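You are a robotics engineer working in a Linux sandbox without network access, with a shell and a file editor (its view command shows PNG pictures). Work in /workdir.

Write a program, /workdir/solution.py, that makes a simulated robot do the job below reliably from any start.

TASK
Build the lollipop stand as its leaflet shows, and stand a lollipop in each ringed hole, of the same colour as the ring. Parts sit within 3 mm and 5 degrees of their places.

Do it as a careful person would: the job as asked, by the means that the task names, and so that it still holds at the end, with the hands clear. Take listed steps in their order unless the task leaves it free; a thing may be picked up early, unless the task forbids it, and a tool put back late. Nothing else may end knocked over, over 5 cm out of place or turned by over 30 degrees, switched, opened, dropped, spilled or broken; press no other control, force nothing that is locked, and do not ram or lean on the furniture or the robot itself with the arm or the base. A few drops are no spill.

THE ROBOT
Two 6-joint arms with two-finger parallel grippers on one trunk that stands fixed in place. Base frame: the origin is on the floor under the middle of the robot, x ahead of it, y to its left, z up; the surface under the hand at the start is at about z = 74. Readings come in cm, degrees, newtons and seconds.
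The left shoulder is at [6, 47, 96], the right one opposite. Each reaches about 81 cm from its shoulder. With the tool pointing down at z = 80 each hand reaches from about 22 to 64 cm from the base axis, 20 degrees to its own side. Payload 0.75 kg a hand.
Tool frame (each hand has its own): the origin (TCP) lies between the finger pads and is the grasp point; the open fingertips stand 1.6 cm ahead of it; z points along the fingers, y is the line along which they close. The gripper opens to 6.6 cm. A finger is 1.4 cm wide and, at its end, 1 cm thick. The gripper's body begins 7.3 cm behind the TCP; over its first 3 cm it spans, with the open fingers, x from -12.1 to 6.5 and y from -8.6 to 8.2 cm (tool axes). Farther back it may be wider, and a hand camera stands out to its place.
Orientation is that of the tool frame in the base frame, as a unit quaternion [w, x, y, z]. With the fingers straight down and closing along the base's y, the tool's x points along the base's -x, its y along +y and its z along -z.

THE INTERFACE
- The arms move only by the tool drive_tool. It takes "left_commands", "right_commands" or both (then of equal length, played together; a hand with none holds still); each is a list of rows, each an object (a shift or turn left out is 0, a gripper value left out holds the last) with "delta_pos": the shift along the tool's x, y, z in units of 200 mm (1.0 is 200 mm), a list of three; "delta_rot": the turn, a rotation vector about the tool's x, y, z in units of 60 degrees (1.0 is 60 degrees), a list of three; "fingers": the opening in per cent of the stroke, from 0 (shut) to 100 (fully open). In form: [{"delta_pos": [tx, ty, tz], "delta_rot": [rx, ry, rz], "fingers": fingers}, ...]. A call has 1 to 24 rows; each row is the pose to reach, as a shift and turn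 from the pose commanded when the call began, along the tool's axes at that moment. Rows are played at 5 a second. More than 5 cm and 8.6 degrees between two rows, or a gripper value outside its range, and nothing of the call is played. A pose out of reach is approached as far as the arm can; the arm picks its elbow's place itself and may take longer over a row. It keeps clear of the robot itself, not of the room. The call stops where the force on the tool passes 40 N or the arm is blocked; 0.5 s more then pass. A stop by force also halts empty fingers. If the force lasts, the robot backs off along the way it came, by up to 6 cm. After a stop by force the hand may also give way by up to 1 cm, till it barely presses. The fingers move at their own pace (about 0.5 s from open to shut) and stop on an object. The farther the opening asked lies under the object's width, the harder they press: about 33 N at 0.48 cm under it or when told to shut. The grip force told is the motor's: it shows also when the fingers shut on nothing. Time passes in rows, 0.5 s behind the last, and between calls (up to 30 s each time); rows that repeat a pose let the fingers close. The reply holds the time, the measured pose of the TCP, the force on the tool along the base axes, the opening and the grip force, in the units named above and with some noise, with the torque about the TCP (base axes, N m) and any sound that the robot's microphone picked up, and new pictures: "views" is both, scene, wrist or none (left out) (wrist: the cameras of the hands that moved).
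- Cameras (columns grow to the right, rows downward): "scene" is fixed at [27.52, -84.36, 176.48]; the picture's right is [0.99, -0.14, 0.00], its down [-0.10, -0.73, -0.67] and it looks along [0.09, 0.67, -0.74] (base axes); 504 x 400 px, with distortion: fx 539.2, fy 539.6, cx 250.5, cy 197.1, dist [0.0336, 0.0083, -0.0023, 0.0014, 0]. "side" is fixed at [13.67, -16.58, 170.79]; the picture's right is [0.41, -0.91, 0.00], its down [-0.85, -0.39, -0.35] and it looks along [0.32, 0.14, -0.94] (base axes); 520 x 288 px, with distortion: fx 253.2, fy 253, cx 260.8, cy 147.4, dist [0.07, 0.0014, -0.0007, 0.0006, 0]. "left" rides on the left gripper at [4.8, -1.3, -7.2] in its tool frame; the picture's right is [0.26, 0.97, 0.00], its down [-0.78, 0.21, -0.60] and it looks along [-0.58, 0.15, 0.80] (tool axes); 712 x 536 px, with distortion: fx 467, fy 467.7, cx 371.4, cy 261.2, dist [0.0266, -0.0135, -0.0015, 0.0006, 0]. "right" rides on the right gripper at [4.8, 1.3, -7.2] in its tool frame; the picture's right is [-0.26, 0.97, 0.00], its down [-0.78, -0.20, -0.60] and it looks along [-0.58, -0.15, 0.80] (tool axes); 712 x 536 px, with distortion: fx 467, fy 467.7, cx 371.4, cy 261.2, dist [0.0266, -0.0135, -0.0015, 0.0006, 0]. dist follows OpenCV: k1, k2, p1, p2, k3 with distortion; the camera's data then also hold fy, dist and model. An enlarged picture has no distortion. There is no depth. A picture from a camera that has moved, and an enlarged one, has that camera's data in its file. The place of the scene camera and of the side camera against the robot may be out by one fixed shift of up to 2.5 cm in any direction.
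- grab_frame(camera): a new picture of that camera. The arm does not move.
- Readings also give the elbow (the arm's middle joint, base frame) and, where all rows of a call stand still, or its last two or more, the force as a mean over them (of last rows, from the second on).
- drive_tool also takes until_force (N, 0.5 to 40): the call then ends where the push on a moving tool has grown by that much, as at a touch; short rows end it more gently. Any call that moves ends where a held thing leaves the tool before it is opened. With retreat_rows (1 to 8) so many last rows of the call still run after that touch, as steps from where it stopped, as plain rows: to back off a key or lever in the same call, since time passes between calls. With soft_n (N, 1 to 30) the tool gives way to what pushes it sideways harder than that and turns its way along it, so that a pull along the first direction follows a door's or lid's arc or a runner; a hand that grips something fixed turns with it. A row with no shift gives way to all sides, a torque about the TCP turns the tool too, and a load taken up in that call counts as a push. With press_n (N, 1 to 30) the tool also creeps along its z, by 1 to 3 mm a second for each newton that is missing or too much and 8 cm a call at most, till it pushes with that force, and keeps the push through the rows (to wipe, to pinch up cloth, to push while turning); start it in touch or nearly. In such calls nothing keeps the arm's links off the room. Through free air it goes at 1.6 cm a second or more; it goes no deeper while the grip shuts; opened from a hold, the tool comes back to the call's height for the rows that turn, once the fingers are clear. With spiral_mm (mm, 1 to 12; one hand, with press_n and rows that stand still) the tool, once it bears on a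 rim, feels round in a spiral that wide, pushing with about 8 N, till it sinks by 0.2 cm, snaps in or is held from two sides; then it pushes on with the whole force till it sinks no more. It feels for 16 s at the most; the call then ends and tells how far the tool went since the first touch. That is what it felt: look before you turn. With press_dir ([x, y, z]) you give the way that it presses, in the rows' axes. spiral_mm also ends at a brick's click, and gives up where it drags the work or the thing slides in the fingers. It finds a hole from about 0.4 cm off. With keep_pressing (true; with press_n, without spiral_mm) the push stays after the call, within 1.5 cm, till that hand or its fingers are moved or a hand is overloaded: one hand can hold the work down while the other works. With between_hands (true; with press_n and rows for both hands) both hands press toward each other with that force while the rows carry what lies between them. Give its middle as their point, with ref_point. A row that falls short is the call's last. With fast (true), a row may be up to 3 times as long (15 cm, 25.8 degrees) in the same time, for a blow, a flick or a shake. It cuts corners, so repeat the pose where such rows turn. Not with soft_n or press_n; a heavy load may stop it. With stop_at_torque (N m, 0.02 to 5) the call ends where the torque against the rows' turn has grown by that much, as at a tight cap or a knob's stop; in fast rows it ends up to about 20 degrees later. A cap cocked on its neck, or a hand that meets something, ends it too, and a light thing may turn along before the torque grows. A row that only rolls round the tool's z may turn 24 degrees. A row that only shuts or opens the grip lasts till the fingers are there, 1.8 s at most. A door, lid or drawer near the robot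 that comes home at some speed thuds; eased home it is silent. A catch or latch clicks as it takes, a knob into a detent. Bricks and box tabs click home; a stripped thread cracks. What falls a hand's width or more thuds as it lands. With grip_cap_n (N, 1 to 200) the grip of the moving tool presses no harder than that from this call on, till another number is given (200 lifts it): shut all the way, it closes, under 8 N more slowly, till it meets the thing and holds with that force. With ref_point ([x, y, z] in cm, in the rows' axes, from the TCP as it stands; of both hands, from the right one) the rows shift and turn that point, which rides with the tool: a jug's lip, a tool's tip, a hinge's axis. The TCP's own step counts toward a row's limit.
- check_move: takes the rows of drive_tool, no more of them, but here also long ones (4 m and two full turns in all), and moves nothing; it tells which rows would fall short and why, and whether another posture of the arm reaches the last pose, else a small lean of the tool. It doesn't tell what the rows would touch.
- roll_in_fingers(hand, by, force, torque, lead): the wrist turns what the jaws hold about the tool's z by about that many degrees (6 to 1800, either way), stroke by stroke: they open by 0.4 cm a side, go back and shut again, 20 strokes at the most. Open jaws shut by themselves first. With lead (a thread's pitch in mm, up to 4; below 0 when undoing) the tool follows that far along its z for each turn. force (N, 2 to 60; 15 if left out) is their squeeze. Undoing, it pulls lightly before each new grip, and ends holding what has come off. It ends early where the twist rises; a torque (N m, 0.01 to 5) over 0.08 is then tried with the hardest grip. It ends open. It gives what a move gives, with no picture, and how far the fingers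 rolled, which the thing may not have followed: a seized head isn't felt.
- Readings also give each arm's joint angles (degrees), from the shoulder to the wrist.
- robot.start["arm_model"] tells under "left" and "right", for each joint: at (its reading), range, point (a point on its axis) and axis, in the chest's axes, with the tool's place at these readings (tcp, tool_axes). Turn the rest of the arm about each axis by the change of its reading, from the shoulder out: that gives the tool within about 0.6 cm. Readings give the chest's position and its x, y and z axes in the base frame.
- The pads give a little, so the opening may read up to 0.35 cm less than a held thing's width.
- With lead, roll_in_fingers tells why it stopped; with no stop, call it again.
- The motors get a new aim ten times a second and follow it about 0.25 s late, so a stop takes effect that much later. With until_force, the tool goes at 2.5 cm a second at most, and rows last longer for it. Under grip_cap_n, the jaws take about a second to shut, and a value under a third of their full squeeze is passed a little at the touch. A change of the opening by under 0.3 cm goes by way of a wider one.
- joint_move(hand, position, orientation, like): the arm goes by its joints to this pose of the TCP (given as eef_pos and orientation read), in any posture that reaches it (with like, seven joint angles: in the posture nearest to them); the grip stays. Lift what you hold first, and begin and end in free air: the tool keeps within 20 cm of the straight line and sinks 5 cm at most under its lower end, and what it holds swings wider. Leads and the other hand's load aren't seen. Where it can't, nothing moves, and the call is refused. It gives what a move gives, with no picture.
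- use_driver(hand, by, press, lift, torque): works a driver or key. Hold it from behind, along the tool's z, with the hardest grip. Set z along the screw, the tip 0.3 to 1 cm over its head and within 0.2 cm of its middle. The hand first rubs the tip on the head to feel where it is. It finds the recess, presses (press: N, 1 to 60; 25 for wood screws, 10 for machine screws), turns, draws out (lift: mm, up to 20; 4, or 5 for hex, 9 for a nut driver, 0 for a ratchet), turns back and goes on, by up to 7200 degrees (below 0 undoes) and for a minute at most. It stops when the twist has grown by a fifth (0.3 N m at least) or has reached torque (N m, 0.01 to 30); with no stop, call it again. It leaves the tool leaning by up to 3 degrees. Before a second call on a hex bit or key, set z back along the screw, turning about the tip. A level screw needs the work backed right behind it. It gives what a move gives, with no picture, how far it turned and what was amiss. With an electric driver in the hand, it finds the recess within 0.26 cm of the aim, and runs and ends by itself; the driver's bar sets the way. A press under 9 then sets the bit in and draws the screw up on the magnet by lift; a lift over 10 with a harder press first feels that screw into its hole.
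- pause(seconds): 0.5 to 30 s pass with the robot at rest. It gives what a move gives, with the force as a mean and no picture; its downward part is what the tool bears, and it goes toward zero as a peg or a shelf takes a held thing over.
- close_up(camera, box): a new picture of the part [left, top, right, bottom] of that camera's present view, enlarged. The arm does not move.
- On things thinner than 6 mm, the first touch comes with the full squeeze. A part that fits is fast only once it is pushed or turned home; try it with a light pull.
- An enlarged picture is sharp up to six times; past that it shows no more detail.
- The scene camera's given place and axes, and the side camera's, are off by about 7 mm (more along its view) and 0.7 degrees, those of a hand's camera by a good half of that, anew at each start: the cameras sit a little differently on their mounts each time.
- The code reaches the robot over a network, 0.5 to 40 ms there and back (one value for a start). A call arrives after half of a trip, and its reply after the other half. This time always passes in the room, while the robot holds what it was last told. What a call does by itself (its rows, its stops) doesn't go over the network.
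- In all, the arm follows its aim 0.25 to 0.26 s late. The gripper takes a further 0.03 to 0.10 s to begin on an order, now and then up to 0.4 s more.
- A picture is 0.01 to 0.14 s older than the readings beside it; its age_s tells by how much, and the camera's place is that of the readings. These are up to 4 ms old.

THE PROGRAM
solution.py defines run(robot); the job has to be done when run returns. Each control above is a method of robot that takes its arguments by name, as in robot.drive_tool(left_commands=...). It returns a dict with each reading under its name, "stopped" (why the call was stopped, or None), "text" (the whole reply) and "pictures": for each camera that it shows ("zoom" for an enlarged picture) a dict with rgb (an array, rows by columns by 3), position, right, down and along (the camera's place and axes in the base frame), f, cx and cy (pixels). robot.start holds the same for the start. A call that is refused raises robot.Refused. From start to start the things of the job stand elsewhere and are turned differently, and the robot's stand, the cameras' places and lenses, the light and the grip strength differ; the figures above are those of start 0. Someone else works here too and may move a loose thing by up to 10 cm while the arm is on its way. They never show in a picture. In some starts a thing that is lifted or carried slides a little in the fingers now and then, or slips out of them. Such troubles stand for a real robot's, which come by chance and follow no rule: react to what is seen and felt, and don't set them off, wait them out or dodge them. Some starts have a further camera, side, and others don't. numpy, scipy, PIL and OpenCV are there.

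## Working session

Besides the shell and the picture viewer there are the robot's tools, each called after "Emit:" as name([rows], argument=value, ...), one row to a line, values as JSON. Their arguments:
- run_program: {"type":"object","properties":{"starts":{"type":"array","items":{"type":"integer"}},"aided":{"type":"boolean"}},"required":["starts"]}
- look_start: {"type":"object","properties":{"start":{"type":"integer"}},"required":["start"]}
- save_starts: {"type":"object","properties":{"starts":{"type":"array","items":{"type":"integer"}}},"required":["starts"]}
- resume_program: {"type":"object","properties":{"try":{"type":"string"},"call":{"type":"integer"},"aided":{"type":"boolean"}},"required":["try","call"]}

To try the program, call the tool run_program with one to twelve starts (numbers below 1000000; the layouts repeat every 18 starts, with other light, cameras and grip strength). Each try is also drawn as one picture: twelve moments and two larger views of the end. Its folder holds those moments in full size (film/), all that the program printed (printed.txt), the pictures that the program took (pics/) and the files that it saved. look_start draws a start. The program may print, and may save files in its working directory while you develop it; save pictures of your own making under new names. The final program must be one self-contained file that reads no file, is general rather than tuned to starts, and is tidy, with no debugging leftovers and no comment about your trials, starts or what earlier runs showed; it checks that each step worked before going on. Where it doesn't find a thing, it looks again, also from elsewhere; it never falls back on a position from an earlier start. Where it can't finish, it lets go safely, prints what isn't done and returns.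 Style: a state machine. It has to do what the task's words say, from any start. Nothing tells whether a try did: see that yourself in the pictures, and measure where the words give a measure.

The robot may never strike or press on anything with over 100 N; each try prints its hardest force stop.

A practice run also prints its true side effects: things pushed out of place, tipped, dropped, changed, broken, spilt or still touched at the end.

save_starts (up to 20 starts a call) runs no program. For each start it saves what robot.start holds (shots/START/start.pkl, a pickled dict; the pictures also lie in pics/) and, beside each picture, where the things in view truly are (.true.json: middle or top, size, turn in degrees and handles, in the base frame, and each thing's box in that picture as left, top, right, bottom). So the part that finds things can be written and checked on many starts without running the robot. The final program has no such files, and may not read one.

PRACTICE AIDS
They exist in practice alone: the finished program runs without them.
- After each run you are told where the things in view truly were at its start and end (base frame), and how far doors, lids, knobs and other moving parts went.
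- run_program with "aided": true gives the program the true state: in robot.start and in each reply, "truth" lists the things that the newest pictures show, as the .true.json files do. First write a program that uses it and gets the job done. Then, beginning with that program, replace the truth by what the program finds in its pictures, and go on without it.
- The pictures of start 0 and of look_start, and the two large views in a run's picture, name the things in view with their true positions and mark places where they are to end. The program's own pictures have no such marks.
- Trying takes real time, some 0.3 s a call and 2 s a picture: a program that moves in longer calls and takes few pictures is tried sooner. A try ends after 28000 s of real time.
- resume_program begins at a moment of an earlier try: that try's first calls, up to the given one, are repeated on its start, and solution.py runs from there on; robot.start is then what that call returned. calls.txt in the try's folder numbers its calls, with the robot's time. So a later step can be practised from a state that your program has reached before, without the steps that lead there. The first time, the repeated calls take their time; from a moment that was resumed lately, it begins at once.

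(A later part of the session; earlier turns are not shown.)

```bash
cd /workdir && cat src/d_vision.py src/e_parts.py
```

```text
# ---------------------------------------------------------------- pictures

# hue, hue tolerance, and least and most saturation of each colour
TINTS = {
    'red': (-2, 15, 0.36, 2), 'orange': (25, 13, 0.44, 2), 'yellow': (49, 14, 0.36, 2),
    'green': (120, 40, 0.18, 2), 'blue': (210, 24, 0.28, 2), 'purple': (263, 26, 0.24, 2),
    'pink': (-28, 18, 0.16, 2), 'brown': (18, 14, 0.22, 0.48), 'wood': (28, 16, 0.22, 0.62),
    'print': (22, 32, 0.40, 2),
}


def hue_saturation(rgb):
    a = rgb[..., 0] - (rgb[..., 1] + rgb[..., 2]) / 2
    b = (rgb[..., 1] - rgb[..., 2]) * 0.866
    return np.degrees(np.arctan2(b, a)), np.hypot(a, b) / (rgb.max(-1) + 12)


def likeness(hue, saturation, colour):
    """How much pixels look like a colour, from 0 to 1."""
    middle, tolerance, least, most = TINTS[colour]
    by_hue = np.clip(2.5 - 2 * np.abs(wrap(hue - middle)) / tolerance, 0, 1)
    return by_hue * np.clip(0.5 + np.minimum(1.5 * (saturation / least - 1), 8 * (most - saturation)), 0, 1)


def white_balance(rgb):
    """Channel gains that turn the bright, nearly colourless parts of a picture grey."""
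    pixels = np.asarray(rgb, np.float32)[::4, ::4].reshape(-1, 3)
    level = pixels.mean(1)
    pixels = pixels[(level > 0.6 * np.percentile(level, 90)) & (pixels.max(1) < 250)]
    gains = np.ones(3, np.float32)
    for limit in (0.3, 0.15, 0.1):
        grey = pixels[hue_saturation(pixels * gains)[1] < limit]
        if len(grey) > 50:
            gains = np.median(grey.mean(1, keepdims=True) / (grey + 1), axis=0).astype(np.float32)
    return gains / gains.mean()


def told_pose(picture):
    axes = np.column_stack([picture['right'], picture['down'], picture['along']])
    return pose(Rotation.from_matrix(axes).as_matrix(), picture['position'])


def finger_corners(side, gap):
    """Corners of one finger's hull in the tool frame."""
    sections = ((1.6, 0.5, 0.0, 0.2), (-3.6, 2.5, 0.45, 2.45), (-4.8, 3.0, 0.0, 2.5))
    return np.array([(sx * half, side * (gap / 2 + y), z)
                     for z, half, *ys in sections for y in ys for sx in (-1, 1)])


class View:
    """A picture with its lens and the camera's pose; a hand's view also knows where its fingers are."""

    def __init__(self, picture, at, gains=None, mount=None, gap=None):
        gains = white_balance(picture['rgb']) if gains is None else gains
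        self.rgb = cv2.GaussianBlur(np.asarray(picture['rgb'], np.float32) * gains, (0, 0), 0.7)
        self.height, self.width = self.rgb.shape[:2]
        self.focal = np.array([picture['f'], picture.get('fy', picture['f'])])
        self.centre = np.array([picture['cx'], picture['cy']])
        self.dist = np.asarray(picture.get('dist', np.zeros(5)), float)
        self.at, self.mount, self.gap = at, mount, gap
        self.arm = self.joints = self.tint = None
        self.clear = np.zeros((self.height, self.width), np.uint8)
        self.clear[3:-3, 3:-3] = 1
        if mount is not None:
            for side in (-1, 1):
                self.hide(self.pixels(apply(inv(mount), finger_corners(side, gap))), 4)

    def hide(self, pixels, margin):
        hull = cv2.convexHull(np.round(pixels).astype(np.int32))
        cv2.fillConvexPoly(self.clear, hull, 0)
        cv2.polylines(self.clear, [hull], True, 0, 2 * margin)

    def pixels(self, points):
        """Projects points given in the camera's frame."""
        xy = np.clip(points[..., :2] / np.maximum(points[..., 2:], 0.2), -6, 6)
        x, y = xy[..., 0], xy[..., 1]
        k1, k2, p1, p2, k3 = self.dist
        r2 = np.minimum(x * x + y * y, 1.5)
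        radial = 1 + r2 * (k1 + r2 * (k2 + r2 * k3))
        u = x * radial + 2 * p1 * x * y + p2 * (r2 + 2 * x * x)
        v = y * radial + 2 * p2 * x * y + p1 * (r2 + 2 * y * y)
        return np.stack([u, v], -1) * self.focal + self.centre

    def local(self, T):
        return inv(self.at) @ T

    def project(self, points):
        return self.pixels(apply(inv(self.at), points))

    def rays(self, pixels):
        K = np.array([[self.focal[0], 0, self.centre[0]], [0, self.focal[1], self.centre[1]], [0, 0, 1]])
        xy = cv2.undistortPoints(np.asarray(pixels, float).reshape(-1, 1, 2), K, self.dist).reshape(-1, 2)
        rays = np.column_stack([xy, np.ones(len(xy))]) @ self.at[:3, :3].T
        return (rays / np.linalg.norm(rays, axis=1, keepdims=True)).reshape(np.shape(pixels)[:-1] + (3,))

    def on_level(self, pixels, z):
        """Where the pixels' rays meet the level plane at height z."""
        rays, eye = self.rays(pixels), self.at[:3, 3]
        return eye + rays * ((z - eye[2]) / np.minimum(rays[..., 2:], -0.02))

    def sample(self, pixels):
        """Colours at the pixels, and whether each is in plain view."""
        shape = pixels.shape[:-1]
        grid = pixels.reshape(shape[0], -1, 2).astype(np.float32)
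        colours = cv2.remap(self.rgb, grid, None, cv2.INTER_LINEAR, borderMode=cv2.BORDER_REPLICATE)
        seen = cv2.remap(self.clear, grid, None, cv2.INTER_NEAREST)
        return colours.reshape(shape + (3,)), seen.reshape(shape) > 0

    def colours_at(self, points):
        """Colours of points in the room, and whether each is in plain view."""
        local = apply(inv(self.at), points)
        colours, seen = self.sample(self.pixels(local))
        return colours, seen & (local[..., 2] > 1)

    def shows(self, points, slant=90):
        return self.colours_at(points)[1] & (angle_between(self.at[:3, 3] - points, UP) < slant)

    def mask(self, colour):
        """The pixels of a colour, in a picture of half the size."""
        if self.tint is None:
            self.tint = hue_saturation(self.rgb[::2, ::2])
        return ((likeness(*self.tint, colour) > 0.5) & (self.clear[::2, ::2] > 0)).astype(np.uint8)


# ---------------------------------------------------------------- fitting outlines to pictures

@dataclass
class Edge:
    """Points along a part of a thing's outline; the cue tells how its inner side looks."""
    name: str
    cue: str
    points: np.ndarray
    along: np.ndarray
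    outward: np.ndarray

    def without(self, dropped):
        return Edge(self.name, self.cue, self.points[~dropped], self.along[~dropped], self.outward[~dropped])


def line_edge(name, cue, a, b, outward, count):
    a, b = np.asarray(a, float), np.asarray(b, float)
    points = a + (np.arange(count)[:, None] + 0.5) / count * (b - a)
    return Edge(name, cue, points, np.tile(unit(b - a), (count, 1)), np.tile(outward, (count, 1)))


def arc_edge(name, cue, centre, radius, count, axes=np.eye(3), span=(0, 360)):
    angles = np.radians(span[0] + (np.arange(count)[:, None] + 0.5) / count * (span[1] - span[0]))
    radial = np.cos(angles) * axes[:, 0] + np.sin(angles) * axes[:, 1]
    return Edge(name, cue, centre + radius * radial, np.cross(axes[:, 2], radial), radial)


def insideness(colours, cue):
    if cue in TINTS:
        return likeness(*hue_saturation(colours), cue)
    if cue == 'white':
        return 2.5 * np.log(colours.min(-1) + 25)
    return (4 if cue == 'light' else -3) * np.log(colours.mean(-1) + 25)


def seek_edge(view, T, edge, reach):
    """Looks for an edge across its projection: pixels found, their normals, and which were seen and found."""
    points = apply(T, edge.points)
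    pixels = view.pixels(points)
    along = view.pixels(points + 0.01 * edge.along @ T[:3, :3].T) - pixels
    outward = view.pixels(points + 0.01 * edge.outward @ T[:3, :3].T) - pixels
    normals = along[:, ::-1] * [1, -1] / (np.linalg.norm(along, axis=1, keepdims=True) + 1e-9)
    normals *= np.where(np.sum(normals * outward, 1) < 0, -1, 1)[:, None]
    steps = np.arange(-round(2 * reach) - 6, round(2 * reach) + 7) / 2
    colours, clear = view.sample(pixels[:, None] + steps[:, None] * normals[:, None])
    inside = insideness(colours, edge.cue)
    offsets = steps[6:-6]
    drop = np.minimum(inside[:, 3:-9] - inside[:, 9:-3], 1) * (clear[:, 3:-9] & clear[:, 9:-3])
    best = np.argmax(drop * (1 - 0.4 * (offsets / reach) ** 2), 1)
    rows = np.arange(len(best))
    contrast = np.linalg.norm(colours[:, 2:] - colours[:, :-2], axis=2)
    near = best[:, None] + 5 + np.arange(-3, 4)
    peak = near[rows, np.argmax(contrast[rows[:, None], near], 1)]
    a, b, c = (contrast[rows, peak + k] for k in (-1, 0, 1))
    offset = steps[peak + 1] + 0.5 * np.clip(0.5 * (a - c) / np.minimum(a - 2 * b + c, -1e-6), -1, 1)
    seen = clear[:, len(steps) // 2] & (points[:, 2] > 1)
    return pixels + offset[:, None] * normals, normals, seen, seen & (drop[rows, best] > 0.22)


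@dataclass
class Fit:
    """A fitted pose, its information matrix and, for each named edge, the points in all, seen and matched."""
    pose: np.ndarray
    information: np.ndarray
    counts: dict

    def total(self, names):
        rows = [row for name, row in self.counts.items() if not names or name in names]
        return np.sum(rows, axis=0) if rows else np.zeros(3)

    def matched(self, *names):
        return int(self.total(names)[2])

    def share(self, *names):
        _, seen, matched = self.total(names)
        return matched / max(seen, 1)


def fit_outline(outline, views, guess, turn, move, reaches, slack=1.2, start=None):
    """Moves a thing from a guessed pose, by about `turn` and `move` in its own axes, onto its edges in the views.

    outline(eye) lists its edges as seen from a point; reaches are the search widths in pixels, round by round.
    """
    prior = np.diag(1 / np.r_[np.broadcast_to(turn, 3), np.broadcast_to(move, 3)].astype(float) ** 2)
    T, information, counts = guess if start is None else start, prior, {}
    for reach in reaches:
        finds = []
        for view in views:
            local = view.local(T)
            edges = [edge for edge in outline(inv(local)[:3, 3]) if len(edge.points)]
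            names = np.concatenate([[edge.name] * len(edge.points) for edge in edges])
            points = np.concatenate([edge.points for edge in edges])
            sought = [np.concatenate(column) for column in zip(*(seek_edge(view, local, e, reach) for e in edges))]
            finds.append((view, names, points, *sought))
        scale = max(0.5 * slack, reach / 4)
        for _ in range(4):
            information, tallies = prior.copy(), []
            pull = -prior @ to_twist(inv(guess) @ T)
            for view, names, points, pixels, normals, seen, found in finds:
                local = view.local(T)
                P = apply(local, points)
                miss = np.sum((view.pixels(P) - pixels) * normals, 1)
                n = normals * view.focal / P[:, 2:]
                n = np.column_stack([n, -np.sum(n * P[:, :2], 1) / P[:, 2]]) @ local[:3, :3]
                J = np.column_stack([np.radians(np.cross(points, n)), n])
                weights = found * 0.25 / (scale ** 2 + miss ** 2)
                information += J.T @ (J * weights[:, None])
                pull -= J.T @ (weights * miss)
                tallies.append((names, np.column_stack([np.ones(len(miss)), seen, found & (np.abs(miss) < slack)])))
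            T = T @ from_twist(np.linalg.solve(information, pull))
        counts = {}
        for names, tally in tallies:
            for name in set(names):
                counts[name] = counts.get(name, 0) + tally[names == name].sum(0)
    return Fit(T, information, counts)


# ---------------------------------------------------------------- the parts

TABLE = 74.0
RING_RADIUS = 1.35


def rod_edges(name, cue, eye, radius, low, high, count, ends):
    """The silhouette of a rod along z: its two sides and the named ends."""
    axes = rz(heading(eye))
    spread = math.degrees(math.acos(min(radius / max(norm(eye[:2]), 1e-6), 1)))
    edges = []
    for side in (-1, 1):
        outward = axes @ rz(side * spread)[:, 0]
        edges.append(line_edge(name, cue, radius * outward + low * UP, radius * outward + high * UP, outward, count))
    for z, sense in ((low, -1), (high, 1)):
        if z in ends:
            span = (spread, 360 - spread) if (eye[2] - z) * sense > 0 else (-spread, spread)
            edges.append(arc_edge(ends[z], cue, z * UP, radius, round(4 + 12 * radius), axes, span))
            edges[-1].outward = edges[-1].outward + sense * UP
    return edges


def passes_rod(eye, points, radius, low, high):
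    """Whether the lines of sight to the points go through a rod along z."""
    rays = points - eye
    limits = np.sort((np.array([low, high]) - eye[2]) / (rays[:, 2:] + 1e-9), 1)
    nearest = -rays[:, :2] @ eye[:2] / (np.sum(rays[:, :2] ** 2, 1) + 1e-9)
    return norm(eye[:2] + rays[:, :2] * np.clip(nearest, *limits.T)[:, None]) < radius


class Part:
    """A thing on the table: where it is, how it looks, and the room that it takes."""
    blocks = ()

    def __init__(self, name):
        self.name, self.pose = name, None

    def solids(self, at=None):
        return [block(self.pose if at is None else at, *sizes) for sizes in self.blocks]

    def spheres(self):
        """Spheres (x, y, z, radius) that stand for the part while it is carried."""
        rows = []
        for *spans, radius in self.blocks:
            size = max(radius, 0.7)
            inset = size - radius
            steps = [np.linspace(a + inset, b - inset, math.ceil((b - a) / 2.5) + 1) if b - a > 2 * inset
                     else [(a + b) / 2] for a, b in spans]
            rows += [(*point, size) for point in itertools.product(*steps)]
        return np.array(rows)


class Board(Part):
    """A drilled board; its frame lies in the middle of the top, x toward the back, y to the left."""
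    size, rings, holes = (), {}, ()

    def __init__(self, name):
        super().__init__(name)
        x, y = self.size[0] / 2, self.size[1] / 2
        self.blocks = (((-x, x), (-y, y), (-self.size[2], 0), 0.0),)
        self.edges = [arc_edge(colour, colour, np.r_[xy, 0], RING_RADIUS, 36) for colour, xy in self.rings.items()]
        for s in (-1, 1):
            self.edges.append(line_edge('rim', 'light', (s * x, -y, 0), (s * x, y, 0), (s, 0, 0), 40))
            self.edges.append(line_edge('rim', 'light', (-x, s * y, 0), (x, s * y, 0), (0, s, 0), round(4 * x)))

    def outline(self, eye):
        return self.edges

    def is_seen(self, fit):
        return (fit.matched(*self.rings) > 40 and fit.share(*self.rings) > 0.5
                and fit.matched('rim') > 20 and fit.share('rim') > 0.4)


class Base(Board):
    size = (12.0, 22.0, 2.6)
    rings = {'orange': (-3.7, -7.5), 'green': (-3.7, -2.5), 'yellow': (-3.7, 2.5), 'red': (-3.7, 7.5)}
    holes = ((3.5, 8.6), (3.5, -8.6))


class Shelf(Board):
    size = (4.8, 20.4, 1.8)
    rings = {'pink': (-0.8, -5.0), 'blue': (-0.8, 0.0), 'purple': (-0.8, 5.0)}
    holes = ((0.0, 8.6), (0.0, -8.6))
    slot = (1.5, 0.0)


class Post(Part):
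    """A rod with a pin at each end; its frame lies in its middle, z along it."""
    radius, half, pin_radius, pin = 1.0, 3.5, 0.5, 1.5
    blocks = (((0, 0), (0, 0), (-2.8, 2.8), 1.05), ((0, 0), (0, 0), (-4.6, 4.6), 0.5))

    def outline(self, eye):
        end = self.half + self.pin - 0.05
        body = rod_edges('body', 'wood', eye, self.radius, -self.half, self.half, 24,
                         {-self.half: 'shoulder', self.half: 'shoulder'})
        pins = rod_edges('pin', 'wood', eye, self.pin_radius, self.half, end, 6, {end: 'pin'})
        pins += rod_edges('pin', 'wood', eye, self.pin_radius, -end, -self.half, 6, {-end: 'pin'})
        return ([edge.without(passes_rod(eye, edge.points, self.pin_radius + 0.1, -end, end)) for edge in body]
                + [edge.without(passes_rod(eye, edge.points, self.radius + 0.1, -self.half, self.half))
                   for edge in pins])

    def is_seen(self, fit):
        return fit.matched() > 25 and fit.share() > 0.45


class Sign(Part):
    """A printed panel with a tab below; its frame lies in the middle of the panel's lower edge, x toward the back."""
    half_width, height, half_tab, tab, half_thickness = 7.0, 10.6, 3.0, 1.7, 0.15
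    blocks = (((0, 0), (-6.9, 6.9), (0.1, 10.5), 0.15), ((0, 0), (-2.9, 2.9), (-1.6, 0), 0.15))

    def outline(self, eye):
        w, h, t, d = self.half_width, self.height, self.half_tab, -self.tab
        lines = [('top', (-w, h), (w, h), (0, 1), 40), ('tab', (-t, d), (t, d), (0, -1), 18)]
        for s in (-1, 1):
            lines += [('side', (s * w, 0), (s * w, h), (s, 0), 30), ('foot', (s * t, 0), (s * w, 0), (0, -1), 12),
                      ('tab', (s * t, d), (s * t, 0), (s, 0), 5)]
        edges = []
        for name, a, b, outward, count in lines:
            facing = (eye[1:] - a) @ outward > 0
            x = self.half_thickness * np.sign(eye[0]) * (-1 if facing else 1)
            edges.append(line_edge(name, 'print', (x, *a), (x, *b), (x, *outward), count))
        return edges

    def is_seen(self, fit):
        return fit.matched() > 40 and fit.share('top', 'side', 'foot') > 0.4


class Lollipop(Part):
    """Its frame lies in the middle of the head, z pointing away from the stick."""
    radius, stick_radius, neck, length = 1.32, 0.19, 2.6, 7.5
    blocks = (((0, 0), (0, 0), (0, 0), 1.35), ((0, 0), (0, 0), (-7.3, -2), 0.25))

    def __init__(self, colour):
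        super().__init__(colour + ' lollipop')
        self.colour = colour

    def head_outline(self, eye):
        share = min(self.radius ** 2 / (eye @ eye), 0.9)
        return [arc_edge('head', self.colour, eye * share, self.radius * math.sqrt(1 - share), 48,
                         turn_onto(UP, unit(eye)))]

    def outline(self, eye):
        head = self.head_outline(eye)[0]
        stick = rod_edges('stick', 'white', eye, self.stick_radius, -self.length, -self.neck - 0.2, 20,
                          {-self.length: 'tip'})
        return [head.without(head.points[:, 2] < -0.8 * self.radius),
                *(edge.without(self.is_covered(eye, edge.points)) for edge in stick)]

    def is_covered(self, eye, points):
        """Whether the head or the wrapper's neck lies on the lines of sight to the points."""
        behind_head = norm(np.cross(unit(points - eye), eye)) < self.radius + 0.05
        return behind_head | passes_rod(eye, points, 0.5, -self.neck, -1)

    def is_seen(self, fit):
        return fit.matched('head') > 14 and fit.share('head') > 0.45
```

```bash
cd /workdir && cat src/f_arm.py src/k_job.py
```

```text
# ---------------------------------------------------------------- an arm

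FULL_GAP = 6.6
# joint travel that surely gets a joint through its friction, and how far a moving joint trails its command
JOINT_SLACK = np.array([0.8, 1.4, 1.2, 1.0, 0.9, 1.0])
JOINT_TRAIL = np.array([0.22, 0.5, 0.5, 0.25, 0.35, 0.45])
JOINT_SAG = np.array([0.0, 0.35, -0.1, 0.0, 0.0, 0.0])
# how far the joints' zeros, the arm's mounting and the camera's mounting may be out
ERROR_SPREAD = np.r_[[3.0] * 6, 0.4, 0.4, 0.01, [0.4] * 3, [0.4] * 3, [0.4] * 3]


class Setback(Exception):
    """A step did not work."""


class Arm:
    """One arm with its gripper and camera. Joint angles are as read; poses are the calibrated, true ones."""

    def __init__(self, robot, name):
        start = robot.start
        self.robot, self.name = robot, name
        self.side = 1 if name == 'left' else -1
        self.geometry = start['arm_model'][name], np.array(start['chest position'])
        self.nominal = Chain(*self.geometry)
        self.take(start)
        self.command, self.in_step = self.read, True
        self.told_camera = inv(self.nominal.tool(self.read)) @ told_pose(self.picture)
        self.calibrate(np.zeros(len(ERROR_SPREAD)))
        self.gains = white_balance(self.picture['rgb'])
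        self.trail = np.zeros((2, 6))
        self.load = np.zeros((0, 4))

    def calibrate(self, errors):
        self.errors = errors
        self.chain = Chain(*self.geometry, errors[:12])
        self.camera = from_twist(errors[12:]) @ self.told_camera

    def take(self, reply):
        w, x, y, z = reply[self.name + '_orientation']
        told = pose(Rotation.from_quat([x, y, z, w]).as_matrix(), reply[self.name + '_eef_pos'])
        self.read = self.nominal.joints(told)
        self.gap = reply[self.name + '_finger_gap']
        self.picture = reply['pictures'].get(self.name) if reply.get('pictures') else None

    @property
    def tool(self):
        return self.chain.tool(self.read)

    def view(self):
        if self.picture is None:
            self.take(self.robot.grab_frame(camera=self.name))
        view = View(self.picture, self.tool @ self.camera, self.gains, self.camera, self.gap)
        view.arm, view.joints = self.name, self.read
        return view

    # -- what it can reach

    def strain(self, q):
        """How awkward a posture is: 0 at ease, infinite beyond what the arm does well."""
        room = np.minimum(q - self.chain.low, self.chain.high - q).min(-1)
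        elbow, wrist = q[..., 2] - self.chain.bend, q[..., 4]
        margins = np.stack([(room - 5) / 15, (elbow - 20) / 35, (wrist - 12) / 20, (108 - wrist) / 15], -1)
        strain = np.sum(np.maximum(1 - margins, 0) ** 2, -1)
        return np.where(np.all(margins > 0, -1), strain, np.inf)

    def spheres(self, q, gap=None, load=None):
        """Centres and radii of spheres that fill the arm and what it holds."""
        elbow, wrist, T = self.chain.links(q)
        hand = np.vstack([hand_spheres(self.gap if gap is None else gap), self.load if load is None else load])
        links = [wrist + t * (elbow - wrist) for t in (0.2, 0.4, 0.6, 0.8, 1.0)]
        links += [elbow + t * (self.chain.shoulder - elbow) for t in (0.2, 0.4)]
        centres = np.concatenate([apply(T, hand[:, :3]), np.stack(links, -2)], -2)
        return centres, np.r_[hand[:, 3], [4.5] * len(links)]

    def solids(self):
        """The arm as an obstacle to the other one."""
        elbow, wrist, T = self.chain.links(self.read)
        solids = [block(T, (-0.5, 0.5), (-self.gap / 2, self.gap / 2), (-6, 0), 2.5),
                  block(T, (-2, 5), (-7, 7), (-9, -8), 3), block(T, (-10, 0), (-1, 1), (-12, -10), 3.5)]
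        for a, b in ((apply(T, (0, 0, -13)), wrist), (wrist, elbow), (elbow, self.chain.shoulder)):
            solids.append(block(pose(turn_onto(UP, unit(b - a)), a), (0, 0), (0, 0), (0, norm(b - a)), 5.5))
        return solids + [ball(apply(T, sphere[:3]), sphere[3]) for sphere in self.load]

    def rate(self, poses, solids, gap=None, load=None):
        """Joint angles, strain and clearance for tool poses."""
        q = self.chain.joints(poses)
        strain = self.strain(q)
        room = np.full(strain.shape, -np.inf)
        within = np.isfinite(strain)
        if within.any():
            room[within] = clearance(*self.spheres(q[within], gap, load), solids)
        return q, strain, room

    # -- moving

    def divide(self, path, step=4.2, turn=7.5):
        """The joint path after its first point, cut into pieces short enough for a row."""
        pieces = []
        for a, b in zip(path, path[1:]):
            count = 1
            while True:
                T = self.nominal.tool(np.linspace(a, b, count + 1))
                twists = to_twist(inv(T[:-1]) @ T[1:])
                excess = max(norm(twists[:, :3]).max() / turn, norm(twists[:, 3:]).max() / step,
                             np.abs(b - a).max() / count / 12)
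                if excess <= 1:
                    break
                count = math.ceil(count * excess)
            pieces.extend(np.linspace(a, b, count + 1)[1:])
        return np.array(pieces)

    def play(self, path, gap=None, look=False, **options):
        """Commands the joints along a path; a stop on the way is a setback."""
        steps = self.divide([self.command, *path])
        for first in range(0, len(steps), 24):
            part = steps[first:first + 24]
            twists = to_twist(inv(self.nominal.tool(self.command)) @ self.nominal.tool(part))
            rows = [{'delta_pos': (x[3:] / 20).tolist(), 'delta_rot': (x[:3] / 60).tolist()} for x in twists]
            if gap is not None:
                rows[0]['fingers'] = float(np.clip(100 * gap / FULL_GAP, 0, 100))
            views = 'wrist' if look and first + 24 >= len(steps) else 'none'
            reply = self.robot.drive_tool(**{self.name + '_commands': rows}, views=views, **options)
            self.take(reply)
            self.command = part[-1]
            if reply['stopped'] or np.abs(self.command - self.read).max() > 12:
                self.command, self.in_step = self.read, False
                raise Setback(f"the {self.name} arm stopped: {reply['stopped'] or 'it fell short'}")

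    def set_gap(self, gap, **options):
        self.play([self.command] * 2, gap, **options)

    def get_in_step(self):
        """After a stop the commanded pose is uncertain; a joint move sets it to the measured one."""
        T = self.nominal.tool(self.read)
        x, y, z, w = Rotation.from_matrix(T[:3, :3]).as_quat()
        self.take(self.robot.joint_move(hand=self.name, position=T[:3, 3].tolist(), orientation=[w, x, y, z]))
        self.command, self.in_step = self.read, True

    def route(self, goal, solids, gap):
        """A joint path to the goal that keeps clear of the solids, lifting the hand on the way where needed."""
        def is_clear(path):
            q = np.vstack([path[0], self.divide(path, 2.0, 6.0)])
            centres, radii = self.spheres(q, gap)
            room = clearance(centres, radii, solids)
            way = np.r_[0, np.cumsum(norm(np.diff(centres[:, 0], axis=0)))]
            needed = np.minimum(np.minimum(room[0] + 0.15 * way, room[-1] + 0.15 * (way[-1] - way)) - 0.4, 2.5)
            within = np.all((q[1:] > self.chain.low + 2) & (q[1:] < self.chain.high - 2))
            return within and np.all(room > needed) and q[1:, 4].min() > 8

        def lifted(q, height):
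            raised = self.chain.joints(shift(z=height) @ self.chain.tool(q))
            near = np.isfinite(self.strain(raised)) and np.abs(raised - q).max() < 60
            return raised if near else q + height * np.array([0, -1.3, 0.4, 0, 0, 0])

        start, chance = self.command, np.random.default_rng(0)
        if is_clear([start, goal]):
            return [goal]
        for a, b in sorted(itertools.product((0, 4, 9, 16, 25), repeat=2), key=sum)[1:]:
            path = [start, lifted(start, a), lifted(goal, b), goal]
            if is_clear(path):
                return path[1:]
        for _ in range(150):
            a, b = lifted(start, chance.uniform(0, 20)), lifted(goal, chance.uniform(0, 20))
            middle = (a + b) / 2 + chance.normal([0, -20, 10, 0, 0, 0], [15, 12, 15, 20, 10, 30])
            if is_clear([start, a, middle, b, goal]):
                return [a, middle, b, goal]
        raise Setback(f'the {self.name} arm has no clear way')

    def travel(self, goal, solids, gap=None, look=False):
        """Goes to a posture through free air, easing off at the end."""
        wider = max(self.gap, gap or 0)
        path = [q - JOINT_SAG for q in self.route(goal, solids, wider)]
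        steps = self.divide([self.command, *path])
        last = steps[-1] - (steps[-2] if len(steps) > 1 else self.command)
        self.play([*steps[:-1], *(steps[-1] - last * share for share in (0.35, 0.1, 0))], gap, look)
        if not self.in_step:
            self.get_in_step()

    def joints(self, T):
        q = self.chain.joints(T)
        if not np.all((q > self.chain.low + 1) & (q < self.chain.high - 1)) or q[..., 4].min() < 6:
            raise Setback(f'a pose is out of the reach of the {self.name} arm')
        return q

    def slide(self, T, step=1.0, **options):
        """Moves the tool along a straight line; the joints' friction is allowed for, but nothing is corrected."""
        count = max(2, math.ceil(norm(T[:3, 3] - self.tool[:3, 3]) / step))
        q = self.joints(np.array([blend(self.tool, T, t) for t in np.linspace(0, 1, count + 1)]))
        if np.abs(np.diff(q, axis=0)).max() > 40:
            raise Setback(f'the wrist of the {self.name} arm would flip')
        lead = JOINT_TRAIL * np.clip((q[-1] - q[0]) / 0.5, -1, 1) - JOINT_SAG
        self.play([*(q[1:] + lead), q[-1] + lead], **options)

    def arrive(self, T, back, learn=0.7, **options):
        """Comes onto a pose from a little way back with every joint in motion, and learns how they trail."""
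        goal = self.joints(T)
        way = self.joints(pose(p=back) @ T) - goal
        side = (way > -0.05).astype(int), np.arange(6)
        sense = 2 * side[0] - 1
        end = goal - sense * JOINT_TRAIL - JOINT_SAG + self.trail[side]
        self.play([end + (way + sense * JOINT_SLACK) * share for share in (1, 1, 1, 0.6, 0.3, 0.1, 0)], **options)
        self.trail[side] = np.clip(self.trail[side] + learn * (goal - self.read), -1.5, 1.5)

    def viewpoints(self, target, distance, leans, rolls=(0, 180)):
        """Tool poses from which the camera looks at the target."""
        ahead = heading(target - self.chain.shoulder)
        R = tool_axes(*grid(ahead + np.arange(-75, 76, 15), leans, rolls))
        sight = self.camera[:3, :3] @ unit([0, -0.12, 1])
        return pose(R, target - R @ (self.camera[:3, 3] + distance * sight))


# ---------------------------------------------------------------- the job

WORLD = np.eye(4)
SURVEY = ((-13, 5), (-13, 18), (-12, 32), (1, 34), (12, 34), (22, 30), (11, 18), (12, 5))
ROBOT_BODY = block(WORLD, (-30, 18), (-60, 60), (0, 83.5))


def table_top(height):
    return block(WORLD, (10, 120), (-100, 100), (0, TABLE + height))


def spread_out(postures, costs, count, taken):
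    """Picks postures that are at ease and differ as much as they can, in a short order."""
    scale = np.array([25, 15, 20, 50, 25, 90])
    chosen = []
    for _ in range(count):
        distance = np.min([norm((postures - q) / scale) for q in [taken, *chosen]], 0)
        chosen.append(postures[np.argmax(distance - costs)])
    ordered = [taken]
    while chosen:
        ordered.append(chosen.pop(np.argmin([np.abs(q - ordered[-1]).max() for q in chosen])))
    return ordered[1:]


class Job:
    def __init__(self, robot):
        self.robot = robot
        self.arms = [Arm(robot, 'right'), Arm(robot, 'left')]
        self.base = None
        self.views = []
        self.surveyed = False

    def other(self, arm):
        return self.arms[arm is self.arms[0]]

    def scenery(self):
        if self.base is None:
            return [ROBOT_BODY, table_top(16), block(WORLD, (50, 120), (-100, 100), (0, TABLE + 30))]
        return [ROBOT_BODY, table_top(14.5), block(self.base, (14, 60), (-100, 100), (-3, 26))]

    def obstacles(self, arm):
        return self.scenery() + self.other(arm).solids()

    def park(self, arm):
        goal = arm.chain.joints(pose(tool_axes(0, 30, 0), (38, arm.side * 50, TABLE + 32)))
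        goal[3:] = 0, 60, np.clip(arm.read[5], -120, 120)
        if np.abs(goal - arm.read)[:3].max() > 8:
            arm.travel(goal, self.obstacles(arm))

    def sight_postures(self, arm, target, distances, leans, rolls=(0, 180), steepest=50):
        poses = np.concatenate([arm.viewpoints(target, d, leans, rolls) for d in distances])
        slant = angle_between((poses @ arm.camera)[:, :3, 3] - target, UP)
        q, strain, room = arm.rate(poses, self.obstacles(arm))
        good = (room > 2) & (slant < steepest)
        return q[good], strain[good], slant[good]

    def look_at(self, arm, target, distances, leans=np.arange(-15, 76, 10), slant_weight=0.04):
        q, strain, slant = self.sight_postures(arm, target, distances, leans)
        if not len(q):
            raise Setback(f'the {arm.name} camera has no view of {np.round(target)}')
        costs = strain + slant_weight * slant + np.abs(q - arm.read).max(1) / 120
        arm.travel(q[np.argmin(costs)], self.obstacles(arm), look=True)
        return arm.view()

    # -- states

    def find_base(self):
        def views():
            yield from (arm.view() for arm in self.arms)
            for x, y in ((45, 0), (45, -20), (45, 20), (32, 0), (58, 0)):
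                arm = self.arms[y > 0]
                self.park(self.other(arm))
                yield self.look_at(arm, np.array([x, y, TABLE]), (40, 46))
        for view in views():
            fit = find_board(Base('base'), view, TABLE + Base.size[2])
            if fit:
                self.base = levelled(fit.pose)
                return self.calibrate_arms
        raise Setback('the base is not to be seen')

    def calibrate_arms(self):
        sightings = []
        for arm in self.arms:
            self.park(self.other(arm))
            middle = apply(self.base, (-1.5, 0, 0))
            q, strain, _ = self.sight_postures(arm, middle, (24, 30), np.arange(-10, 71, 10), range(-135, 181, 45), 40)
            for goal in spread_out(q, 0.7 * strain, 8, arm.read):
                arm.travel(goal, self.obstacles(arm), look=True)
                view = arm.view()
                self.views.append(view)
                fit = find_board(Base('base'), view, self.base[2, 3])
                if fit:
                    sightings.append((view, fit))
            self.base, misfit = calibrate(self.arms, sightings, self.base)
            print(arm.name, misfit, arm.errors, self.base[:3, 3], heading(self.base[:3, 0]))
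            self.survey(arm)
        for view in self.views:
            arm = self.arms[view.arm == 'left']
            view.at = arm.chain.tool(view.joints) @ arm.camera
        return None

    def survey(self, arm):
        """Looks at each part of the table on the arm's side that has not been seen three times."""
        for x, y in SURVEY:
            target = apply(self.base, (x, arm.side * y, -Base.size[2]))
            around = target + [(0, 0, 0), (5, 0, 0), (-5, 0, 0), (0, 5, 0), (0, -5, 0)]
            if np.sum([view.shows(around, 45) for view in self.views], 0).min() < 3:
                self.views.append(self.look_at(arm, target, (34, 40)))


def run(robot):
    state = Job(robot).find_base
    while state:
        state = state()
```

```bash
cd /workdir && cat src/g_finding.py; cat dev/hook.py dev/devlib.py dev/t17.py dev/t19.py dev/build.sh
```

```text
# ---------------------------------------------------------------- finding things

def patches(view, colour, bridge=1):
    """The convex outline, in pixels, of each patch of a colour; gaps of `bridge` pixels are closed."""
    mask = cv2.morphologyEx(view.mask(colour), cv2.MORPH_CLOSE, np.ones((int(bridge / 2) | 1,) * 2, np.uint8))
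    contours = cv2.findContours(mask, cv2.RETR_EXTERNAL, cv2.CHAIN_APPROX_SIMPLE)[0]
    return [2.0 * cv2.convexHull(c)[:, 0] for c in contours if cv2.contourArea(c) >= 12]


def find_board(board, view, level):
    """Finds a board by its rings, given the rough height of its top. The camera's pose may be well out."""
    spots = {}
    for colour in board.rings:
        circles = [cv2.minEnclosingCircle(view.on_level(outline, level)[:, :2].astype(np.float32))
                   for outline in patches(view, colour)]
        spots[colour] = [complex(*centre) for centre, radius in circles if 0.7 < radius / RING_RADIUS < 1.4]
    rings = {colour: complex(*xy) for colour, xy in board.rings.items()}
    guesses = {}
    for a, b in itertools.combinations(rings, 2):
        for p, q in itertools.product(spots[a], spots[b]):
            turn = (q - p) / (rings[b] - rings[a])
            if 0.8 < abs(turn) < 1.25:
                origin = p - turn * rings[a]
                hits = tuple((c, s) for c in rings for s in spots[c] if abs(origin + turn * rings[c] - s) < 1)
                guesses[hits] = pose(rz(np.angle(turn, deg=True)), (origin.real, origin.imag, level))
    for hits in sorted(guesses, key=len, reverse=True)[:3]:
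        points = [(*board.rings[colour], 0) for colour, _ in hits]
        pixels = view.project([(spot.real, spot.imag, level) for _, spot in hits])

        def misses(x):
            return np.r_[(view.project(apply(guesses[hits] @ from_twist(x), points)) - pixels).ravel(), x / 2]
        guess = guesses[hits] @ from_twist(least_squares(misses, np.zeros(6)).x)
        fit = fit_outline(board.outline, [view], guess, 5, 2, (20, 12, 6, 3, 2))
        if board.is_seen(fit):
            return fit
    return None


def showing(views, point, most=8):
    """The nearest views that have a point in plain view."""
    return sorted((view for view in views if view.shows(point[None])[0]),
                  key=lambda view: norm(view.at[:3, 3] - point))[:most]


def head_guesses(view, colour):
    """Where patches of a colour would be if they were lollipop heads."""
    guesses = []
    for outline in patches(view, colour, 0.7 * view.focal[0] / max(view.at[2, 3] - TABLE, 8)):
        corner = outline.min(0) - 2
        filled = np.zeros(np.int32(outline.max(0) - corner + 3)[::-1], np.uint8)
        cv2.fillConvexPoly(filled, np.int32(outline - corner), 1)
        _, radius, _, centre = cv2.minMaxLoc(cv2.distanceTransform(filled, cv2.DIST_L2, 5))
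        ray = view.rays(corner + centre)
        point = view.at[:3, 3] + ray * view.focal[0] * Lollipop.radius / (radius + 0.5) / (ray @ view.at[:3, 2])
        if abs(point[2] - TABLE - Lollipop.radius) < 0.25 * (view.at[2, 3] - point[2]):
            guesses.append(view.on_level(corner + centre, TABLE + Lollipop.radius))
        if TABLE + 2.5 < point[2] < TABLE + 22:
            guesses.append(point)
    return guesses


def stick_evidence(lollipop, views, head, directions):
    """How well the pictures show a white stick and a coloured neck going from the head in each direction."""
    steps = np.r_[1.8, 2.2, np.linspace(3.0, 7.2, 10), 8.1, 8.6]
    weights = np.r_[1.5, 1.5, np.ones(10), -1.5, -1.5]
    total, count = 0, 0
    for view in views:
        eye = view.at[:3, 3]
        points = head + directions[:, None] * steps[:, None]
        across = 0.42 * unit(np.cross(directions, head - eye))[:, None]
        (middle, seen), (left, _), (right, _) = (view.colours_at(points + k * across) for k in (0, -1, 1))
        ridge = np.log((middle.min(-1) + 10) / (np.maximum(left.min(-1), right.min(-1)) + 10))
        evidence = np.clip(ridge / 0.12, 0, 1)
        evidence[:, :2] = likeness(*hue_saturation(middle[:, :2]), lollipop.colour)
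        seen &= norm(np.cross(unit(points - eye), head - eye)) > lollipop.radius + 0.1
        total = total + (evidence * seen) @ weights
        count = count + seen @ np.maximum(weights, 0)
    return total / (count + 3)


def resting_stick(lollipop, views, head):
    """The likeliest direction of the stick of a lollipop at rest, and the evidence for it."""
    azimuth, dip = grid(np.arange(0, 360, 2.5), np.arange(-6, 91, 3))
    directions = (rz(azimuth) @ ry(dip))[..., 0]
    tips = head[2] + lollipop.length * directions[:, 2] - TABLE
    directions, dip, tips = directions[tips > -0.6], dip[tips > -0.6], tips[tips > -0.6]
    evidence = stick_evidence(lollipop, views, head, directions) + 0.15 * (tips < 0.5) + 0.35 * (dip == 90)
    return directions[np.argmax(evidence)], evidence.max()


def find_lollipop(lollipop, views, is_allowed):
    """Finds a lollipop at rest by its round head and its stick."""
    guesses = [guess for view in views for guess in head_guesses(view, lollipop.colour) if is_allowed(guess)]
    guesses.sort(key=lambda guess: -sum(norm(guess - other) < 1.2 for other in guesses))
    tried, best = [], (0, None)
    for guess in guesses:
        seeing = showing(views, guess, 6)
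        if not seeing or len(tried) > 12 or any(norm(guess - other) < 1 for other in tried):
            continue
        fit = fit_outline(lollipop.head_outline, seeing, pose(p=guess), 0.01, 1.5, (10, 6, 4, 3), 2)
        tried += [guess, fit.pose[:3, 3]]
        eye, head = seeing[0].at[:3, 3], fit.pose[:3, 3]
        sink = head[2] - TABLE - lollipop.radius
        if not lollipop.is_seen(fit) or not is_allowed(head) or sink < -0.04 * norm(eye - head):
            continue
        lying = sink < 0.02 * norm(eye - head)
        if lying:
            head = head - (eye - head) * sink / (eye - head)[2]
        direction, evidence = resting_stick(lollipop, seeing, head)
        score = fit.share() * evidence * min(len(seeing), 3) ** 0.5
        if evidence > 0.33 and score > best[0]:
            guess = pose(rz(heading(direction)) @ ry(-angle_between(direction, -UP)), head)
            spreads = ((3, 1, 0.01), (0.05, 0.3, 0.3)) if lying else ((2, 2, 0.01), 0.3)
            best = score, fit_outline(lollipop.outline, seeing, guess, *spreads, (4, 3, 2), 2)
    return best[1]


class TableMap:
    """A grid of half-centimetre cells over the part of the table around the base."""

    def __init__(self, base, xs=(-18, 28), ys=(-52, 56)):
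        self.frame = base @ shift(xs[0], ys[0], TABLE - base[2, 3])
        x, y = np.meshgrid(np.arange(0, xs[1] - xs[0], 0.5), np.arange(0, ys[1] - ys[0], 0.5))
        self.points = apply(self.frame, np.stack([x, y, 0 * x], -1))

    def place(self, cell, angle, height=0.0):
        return self.frame @ pose(rz(angle), (cell[0] / 2, cell[1] / 2, height))

    def share_of(self, colour, views, heights):
        """For each cell, how far the views agree that the colour fills these heights above it."""
        total, count = 0, 0
        for view, height in itertools.product(views, heights):
            colours, seen = view.colours_at(self.points + height * UP)
            total, count = total + seen * likeness(*hue_saturation(colours), colour), count + seen
        return (total / (count + 0.5 * len(heights))).astype(np.float32)

    def picture(self, views, height):
        """The median colour of each cell; NaN where no view shows it."""
        layers = []
        for view in views:
            colours, seen = view.colours_at(self.points + height * UP)
            seen &= angle_between(view.at[:3, 3] - self.points, UP) < 52
            layers.append(np.where(seen[..., None], colours, np.nan))
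        layers = np.sort(layers, 0)
        middle = np.sum(np.isfinite(layers), 0) // 2
        return np.take_along_axis(layers, middle[None], 0)[0]

    def strokes(self, shares, length, width, count):
        """The best places (cell, angle) of a stroke of this size that stands out from its surroundings."""
        half = math.ceil(length) + 6
        x, y = np.meshgrid(*[np.arange(-half, half + 1) / 2] * 2)
        angles = np.arange(0, 180, 5 if length > width else 180)
        responses = []
        for angle in np.radians(angles):
            along, across = x * math.cos(angle) + y * math.sin(angle), y * math.cos(angle) - x * math.sin(angle)
            outside = np.hypot(np.maximum(np.abs(along) - (length - width) / 2, 0), across) - width / 2
            inner, outer = outside < 0, (outside > 0.8) & (outside < 2.3)
            responses.append(cv2.filter2D(shares, -1, inner / inner.sum() - outer / outer.sum()))
        best, turns, found = np.max(responses, 0), np.argmax(responses, 0), []
        for _ in range(count):
            _, value, _, cell = cv2.minMaxLoc(best)
            if value > 0.15:
                found.append((cell, angles[turns[cell[::-1]]]))
            cv2.circle(best, cell, 6, 0, -1)
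        return found

    def regions(self, mask, least):
        """The smallest rectangle (frame, half sizes) around each large region of a mask."""
        mask = cv2.morphologyEx(mask.astype(np.uint8), cv2.MORPH_CLOSE, np.ones((3, 3), np.uint8))
        mask = cv2.morphologyEx(mask, cv2.MORPH_OPEN, cv2.getStructuringElement(cv2.MORPH_ELLIPSE, (9, 9)))
        contours = cv2.findContours(mask, cv2.RETR_EXTERNAL, cv2.CHAIN_APPROX_SIMPLE)[0]
        boxes = [cv2.minAreaRect(c) for c in contours if cv2.contourArea(c) > 4 * least]
        return [(self.place(cell, angle), np.array(size) / 4 + 0.25) for cell, size, angle in boxes]


def find_posts(post, views, table, is_allowed):
    """Fits of the posts that stand in their holder or lie on the table, the best first."""
    standing = table.strokes(table.share_of('wood', views, (4, 6, 8)), 2, 2, 5)
    lying = table.strokes(table.share_of('wood', views, (1,)), 8, 2, 3)
    guesses = [table.place(cell, 0, 2 + post.half) for cell, _ in standing]
    guesses += [table.place(cell, angle, post.radius) @ pose(ry(90)) for cell, angle in lying]
    fits = []
    for guess in guesses:
        seeing = showing(views, guess[:3, 3], 6)
        if seeing and is_allowed(guess[:3, 3]):
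            turn = (1, 1, 0.01) if guess[2, 2] > 0.9 else (8, 1, 0.01)
            fit = fit_outline(post.outline, seeing, guess, turn, 0.7, (10, 6, 4, 3), 2)
            if post.is_seen(fit) and all(norm(fit.pose[:3, 3] - other.pose[:3, 3]) > 2 for other in fits):
                fits.append(fit)
    return sorted(fits, key=lambda fit: -fit.share())


def find_sign(sign, views, table):
    """Finds the sign standing upright, with its printed face told from its plain back."""
    fits = []
    for cell, angle in table.strokes(table.share_of('print', views, (3.5, 5, 6.5, 11.8)), 2 * sign.half_width, 1.2, 3):
        guess = table.place(cell, angle - 90, 2.3)
        seeing = showing(views, apply(guess, (0, 0, 7)), 8)
        if seeing:
            fits.append(fit_outline(sign.outline, seeing, guess, (0.5, 2, 5), (0.7, 1, 0.3), (12, 8, 5, 3), 2))
    return max((fit for fit in fits if sign.is_seen(fit)), key=Fit.matched, default=None)


def calibrate(arms, sightings, base):
    """Fits the arms' errors and the base's pose to views of the base; returns it and each view's misfit."""
    count = len(ERROR_SPREAD)
    groups = []
    for arm in arms:
        own = [(view, fit) for view, fit in sightings if view.arm == arm.name]
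        spreads = [np.linalg.inv(fit.information) + np.diag([0.15] * 3 + [0.03] * 3) ** 2 for _, fit in own]
        groups.append((np.array([view.joints for view, _ in own]).reshape(-1, 6),
                       np.array([view.local(fit.pose) for view, fit in own]).reshape(-1, 4, 4),
                       np.array([np.linalg.inv(np.linalg.cholesky(s)) for s in spreads]).reshape(-1, 6, 6)))

    def placed(x):
        return base @ pose(rz(x[-1]), x[-4:-1])

    def misfits(x):
        rows = []
        for i, (arm, (q, seen, weights)) in enumerate(zip(arms, groups)):
            arm.calibrate(x[i * count:(i + 1) * count] * ERROR_SPREAD)
            if len(q):
                twists = to_twist(inv(arm.chain.tool(q) @ arm.camera @ seen) @ placed(x))
                rows.append((weights @ twists[..., None])[..., 0])
        return np.vstack(rows)

    def residuals(x):
        misses = misfits(x).ravel()
        return np.r_[misses / (1 + (misses / 3) ** 2) ** 0.25, x[:-4], (placed(x)[2, 3] - TABLE - Base.size[2]) / 0.3]

    x = least_squares(residuals, np.r_[np.concatenate([arm.errors / ERROR_SPREAD for arm in arms]), [0] * 4]).x
    return placed(x), np.sqrt(np.mean(misfits(x) ** 2, 1))


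# ================================================================ development hook
import pickle, time, traceback, os, sys
np.set_printoptions(precision=2, suppress=True, linewidth=220)
DEV = dict(calls=0, pics={}, views=[], log=[], t0=time.time(), last=None)
class Tap:
    def __init__(self, robot):
        self._robot = robot; self.Refused = robot.Refused; self.start = robot.start
        self._note(self.start)
    def _note(self, r):
        DEV['last'] = r
        if r.get('truth'): DEV['truth'] = r['truth']
        for c, p in (r.get('pictures') or {}).items():
            p['id'] = (c, DEV['pics'].get(c, 0)); DEV['pics'][c] = p['id'][1] + 1
    def __getattr__(self, name):
        f = getattr(self._robot, name)
        def call(**kw):
            r = f(**kw); DEV['calls'] += 1; self._note(r)
            DEV['log'].append((DEV['calls'], name, kw, {k: v for k, v in r.items() if k not in ('pictures', 'text')}))
            return r
        return call
_view_init = View.__init__
def _init(self, picture, at, gains=None, mount=None, gap=None):
    _view_init(self, picture, at, gains, mount, gap)
    self.id, self.gains, self.call = picture.get('id'), gains, DEV['calls']
    DEV['views'].append(self)
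    for v in DEV['views'][:-60]:
        if not getattr(v, 'kept', 0) and sys.getrefcount(v) < 5: v.rgb = v.clear = v.tint = None
View.__init__ = _init
def _dump():
    pickle.dump([dict(id=v.id, at=v.at, gains=v.gains, mount=v.mount, gap=v.gap, arm=v.arm, joints=v.joints, call=v.call) for v in DEV['views']], open('views.pkl', 'wb'))
    pickle.dump(DEV['log'], open('log.pkl', 'wb'))
_run = run
def run(robot):
    try:
        (dev_run if 'dev_run' in globals() else _run)(Tap(robot))
    finally:
        _dump(); print('real %.0f s, cpu %.0f s' % (time.time() - DEV['t0'], time.process_time()))
import json, pickle, glob, os, sys, time
for _f in sorted(glob.glob('/workdir/src/*.py')):
    exec(compile(open(_f).read(), _f, 'exec'))
from mont import mont
np.set_printoptions(precision=2,suppress=True,linewidth=200)
def load(f):
    d=json.load(open(f[:-4]+'.json')); d['rgb']=cv2.imread(f)[:,:,::-1].copy(); return d
def rpose(r,h):
    w,x,y,z=r[h+'_orientation']
    return pose(Rotation.from_quat([x,y,z,w]).as_matrix(),r[h+'_eef_pos'])
def bgr(v): return np.clip(v.rgb,0,255).astype(np.uint8)[:,:,::-1].copy()
def ortho(v,T,x0,x1,y0,y1,s,z=0):
    xs=np.arange(x1,x0,-1/s); ys=np.arange(y1,y0,-1/s)
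    Y,X=np.meshgrid(ys,xs)
    uv=v.project(apply(T,np.stack([X,Y,np.full_like(X,z)],-1))).astype(np.float32)
    return cv2.remap(bgr(v),uv[...,0],uv[...,1],cv2.INTER_CUBIC)
def draw(v,outline,T,im=None,reach=2,scale=1):
    im=cv2.resize(bgr(v),None,fx=scale,fy=scale,interpolation=cv2.INTER_CUBIC) if im is None else im
    L=inv(v.at)@T
    for e in outline(inv(L)[:3,3]):
        px,n,seen,found=seek_edge(v,L,e,reach); uv=v.pixels(apply(L,e.points))
        for p,o,s,f in zip(uv,px,seen,found):
            c=(0,255,0) if f and np.linalg.norm(p-o)<1.2 else (0,0,255) if s else (255,0,0)
            if np.abs(p).max()<3000: cv2.circle(im,tuple(np.round(((p+.5)*scale-.5)*8).astype(int)),8,c,-1,cv2.LINE_AA,3)
    return im
def last_run(): return sorted(glob.glob('/workdir/runs/*'))[-1]
def shot(s): return pickle.load(open(f'/workdir/shots/{s}/start.pkl','rb'))
def truth(s):
    T={}
    for f in glob.glob(f'/workdir/shots/{s}/pics/*.true.json'):
        for t in json.load(open(f))['things']: T[(t['name'],tuple(t['centre']))]=t
    return list(T.values())
def run_views(run):
    run=f'/workdir/runs/{run}'; out=[]
    for d in pickle.load(open(run+'/views.pkl','rb')):
        d['file']=sorted(glob.glob(f"{run}/pics/*_{d['id'][0]}.png"))[d['id'][1]]; out.append(d)
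    return out
def open_view(d):
    v=View(load(d['file']),d['at'],d['gains'],d['mount'],d['gap']); v.arm,v.joints,v.file,v.call=d['arm'],d['joints'],d['file'],d['call']; return v
from devlib import *
import re
def survey(run):
    V=[open_view(d) for d in run_views(run)]; V=[v for v in V if v.call>0]
    s=int(run.split('start')[1]); T=truth(s%18)
    txt=open(f'/workdir/runs/{run}/printed.txt').read(); m=re.search(r'left .*\[([^\]]*)\] (\S+)\n',txt)
    B=pose(rz(float(m[2])),[float(x) for x in m[1].split()]); Bt=shift(*[t for t in T if t['name']=='stand base'][0]['centre'][:2],76.6)
    return V,T,B,B@inv(Bt)
RUNS=sorted(os.path.basename(f) for f in glob.glob('/workdir/runs/01[01]_*'))
if __name__=='__main__':
  for run in RUNS:
    V,T,B,W=survey(run); base=Base('b'); base.pose=B; shelf=Shelf('s'); t0=time.time()
    F=[F for v in V for F in [find_board(shelf,v,75.8)] if F]; shelf.pose=max(F,key=lambda f:f.matched()).pose
    tr={t['name']:apply(W,t['centre']) for t in T}
    print(run,len(V),'shelf',len(F),apply(shelf.pose,(0,0,-.9))-tr['stand shelf'],'%.1fs'%(time.time()-t0))
    for c in list(base.rings)+list(shelf.rings)+['brown']:
        L=Lollipop(c); t0=time.time(); F=find_lollipop(L,V,base.solids()+shelf.solids())
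        if not F: print('   ',c,'NOT FOUND'); continue
        cols=np.array([v.colours_at(F.pose[:3,3]+np.random.normal(0,.4,(30,3)))[0] for v in showing(V,F.pose[:3,3])]).reshape(-1,3); col=np.median(cols,0)
        e=apply(F.pose,(0,0,-3.1))-tr.get(L.name,np.nan)
        if norm(e)>.35 or c in('brown','orange') or F.share('stick')<.5: print('   ',c,e,'z %.2f tilt %.0f'%(F.pose[2,3],angle_between(F.pose[:3,2],UP)),'head %.2f stick %.2f'%(F.share('head'),F.share('stick')),col,np.array(hue_saturation(col)),'%.1fs'%(time.time()-t0))
from t17 import *
ims=[]
for run in (sys.argv[1:] or RUNS):
    V,T,B,W=survey(run); base=Base('b'); base.pose=B; shelf=Shelf('s'); t0=time.time()
    F=[F for v in V for F in [find_board(shelf,v,75.8)] if F]; shelf.pose=max(F,key=lambda f:f.matched()).pose
    tr={t['name']:apply(W,t['centre']) for t in T}
    print(run,len(V),'shelf',len(F),apply(shelf.pose,(0,0,-.9))-tr['stand shelf'],'%.1fs'%(time.time()-t0))
    S=base.solids()+shelf.solids()
    ok=lambda p:all(s.distance(p)>.3 for s in S) and np.all(np.abs(apply(inv(B),p)[:2]-(4,4))<(28,44))
    t0=time.time()
    for c in list(base.rings)+list(shelf.rings)+['brown']:
        L=Lollipop(c); F=find_lollipop(L,V,ok)
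        if not F: print('   ',c,'NOT FOUND'); continue
        e=apply(F.pose,(0,0,-3.1))-tr.get(L.name,np.nan)
        if not norm(e)<.35 or F.share('head')<.6: print('   ',c,e,'z %.2f tilt %.0f'%(F.pose[2,3],angle_between(F.pose[:3,2],UP)),'head %.2f stick %.2f'%(F.share('head'),F.share('stick')))
    t1=time.time(); M=TableMap(B); P=[apply(W,t['centre']) for t in T if t['name']=='stand post']
    print('    posts',[(min((F.pose[:3,3]-p for p in P),key=norm),round(float(F.share()),2)) for F in find_posts(Post('p'),V,M,ok)],'%.1f %.1f'%(t1-t0,time.time()-t1))
    t1=time.time(); F=find_sign(Sign('s'),V,M); ts=[t for t in T if t['name']=='lollipop sign'][0]
    print('    sign',F and (apply(F.pose,(0,0,4.45))-tr['lollipop sign'],round(float(heading(F.pose[:3,0])-90-ts['yaw']-heading(W[:3,0])),1),F.pose[:3,2]*57,{str(k):v[1:].astype(int).tolist() for k,v in F.counts.items()}),'%.1f'%(time.time()-t1))
    pickle.dump((M.picture(V,1.0),B),open(f'map_{run}.pkl','wb'))
#!/bin/sh
# usage: build.sh [final | extra files]
cd /workdir
if [ "$1" = final ]; then cat src/*.py > solution.py; else cat src/*.py dev/hook.py "$@" > solution.py; fi
python3 -m py_compile solution.py
```

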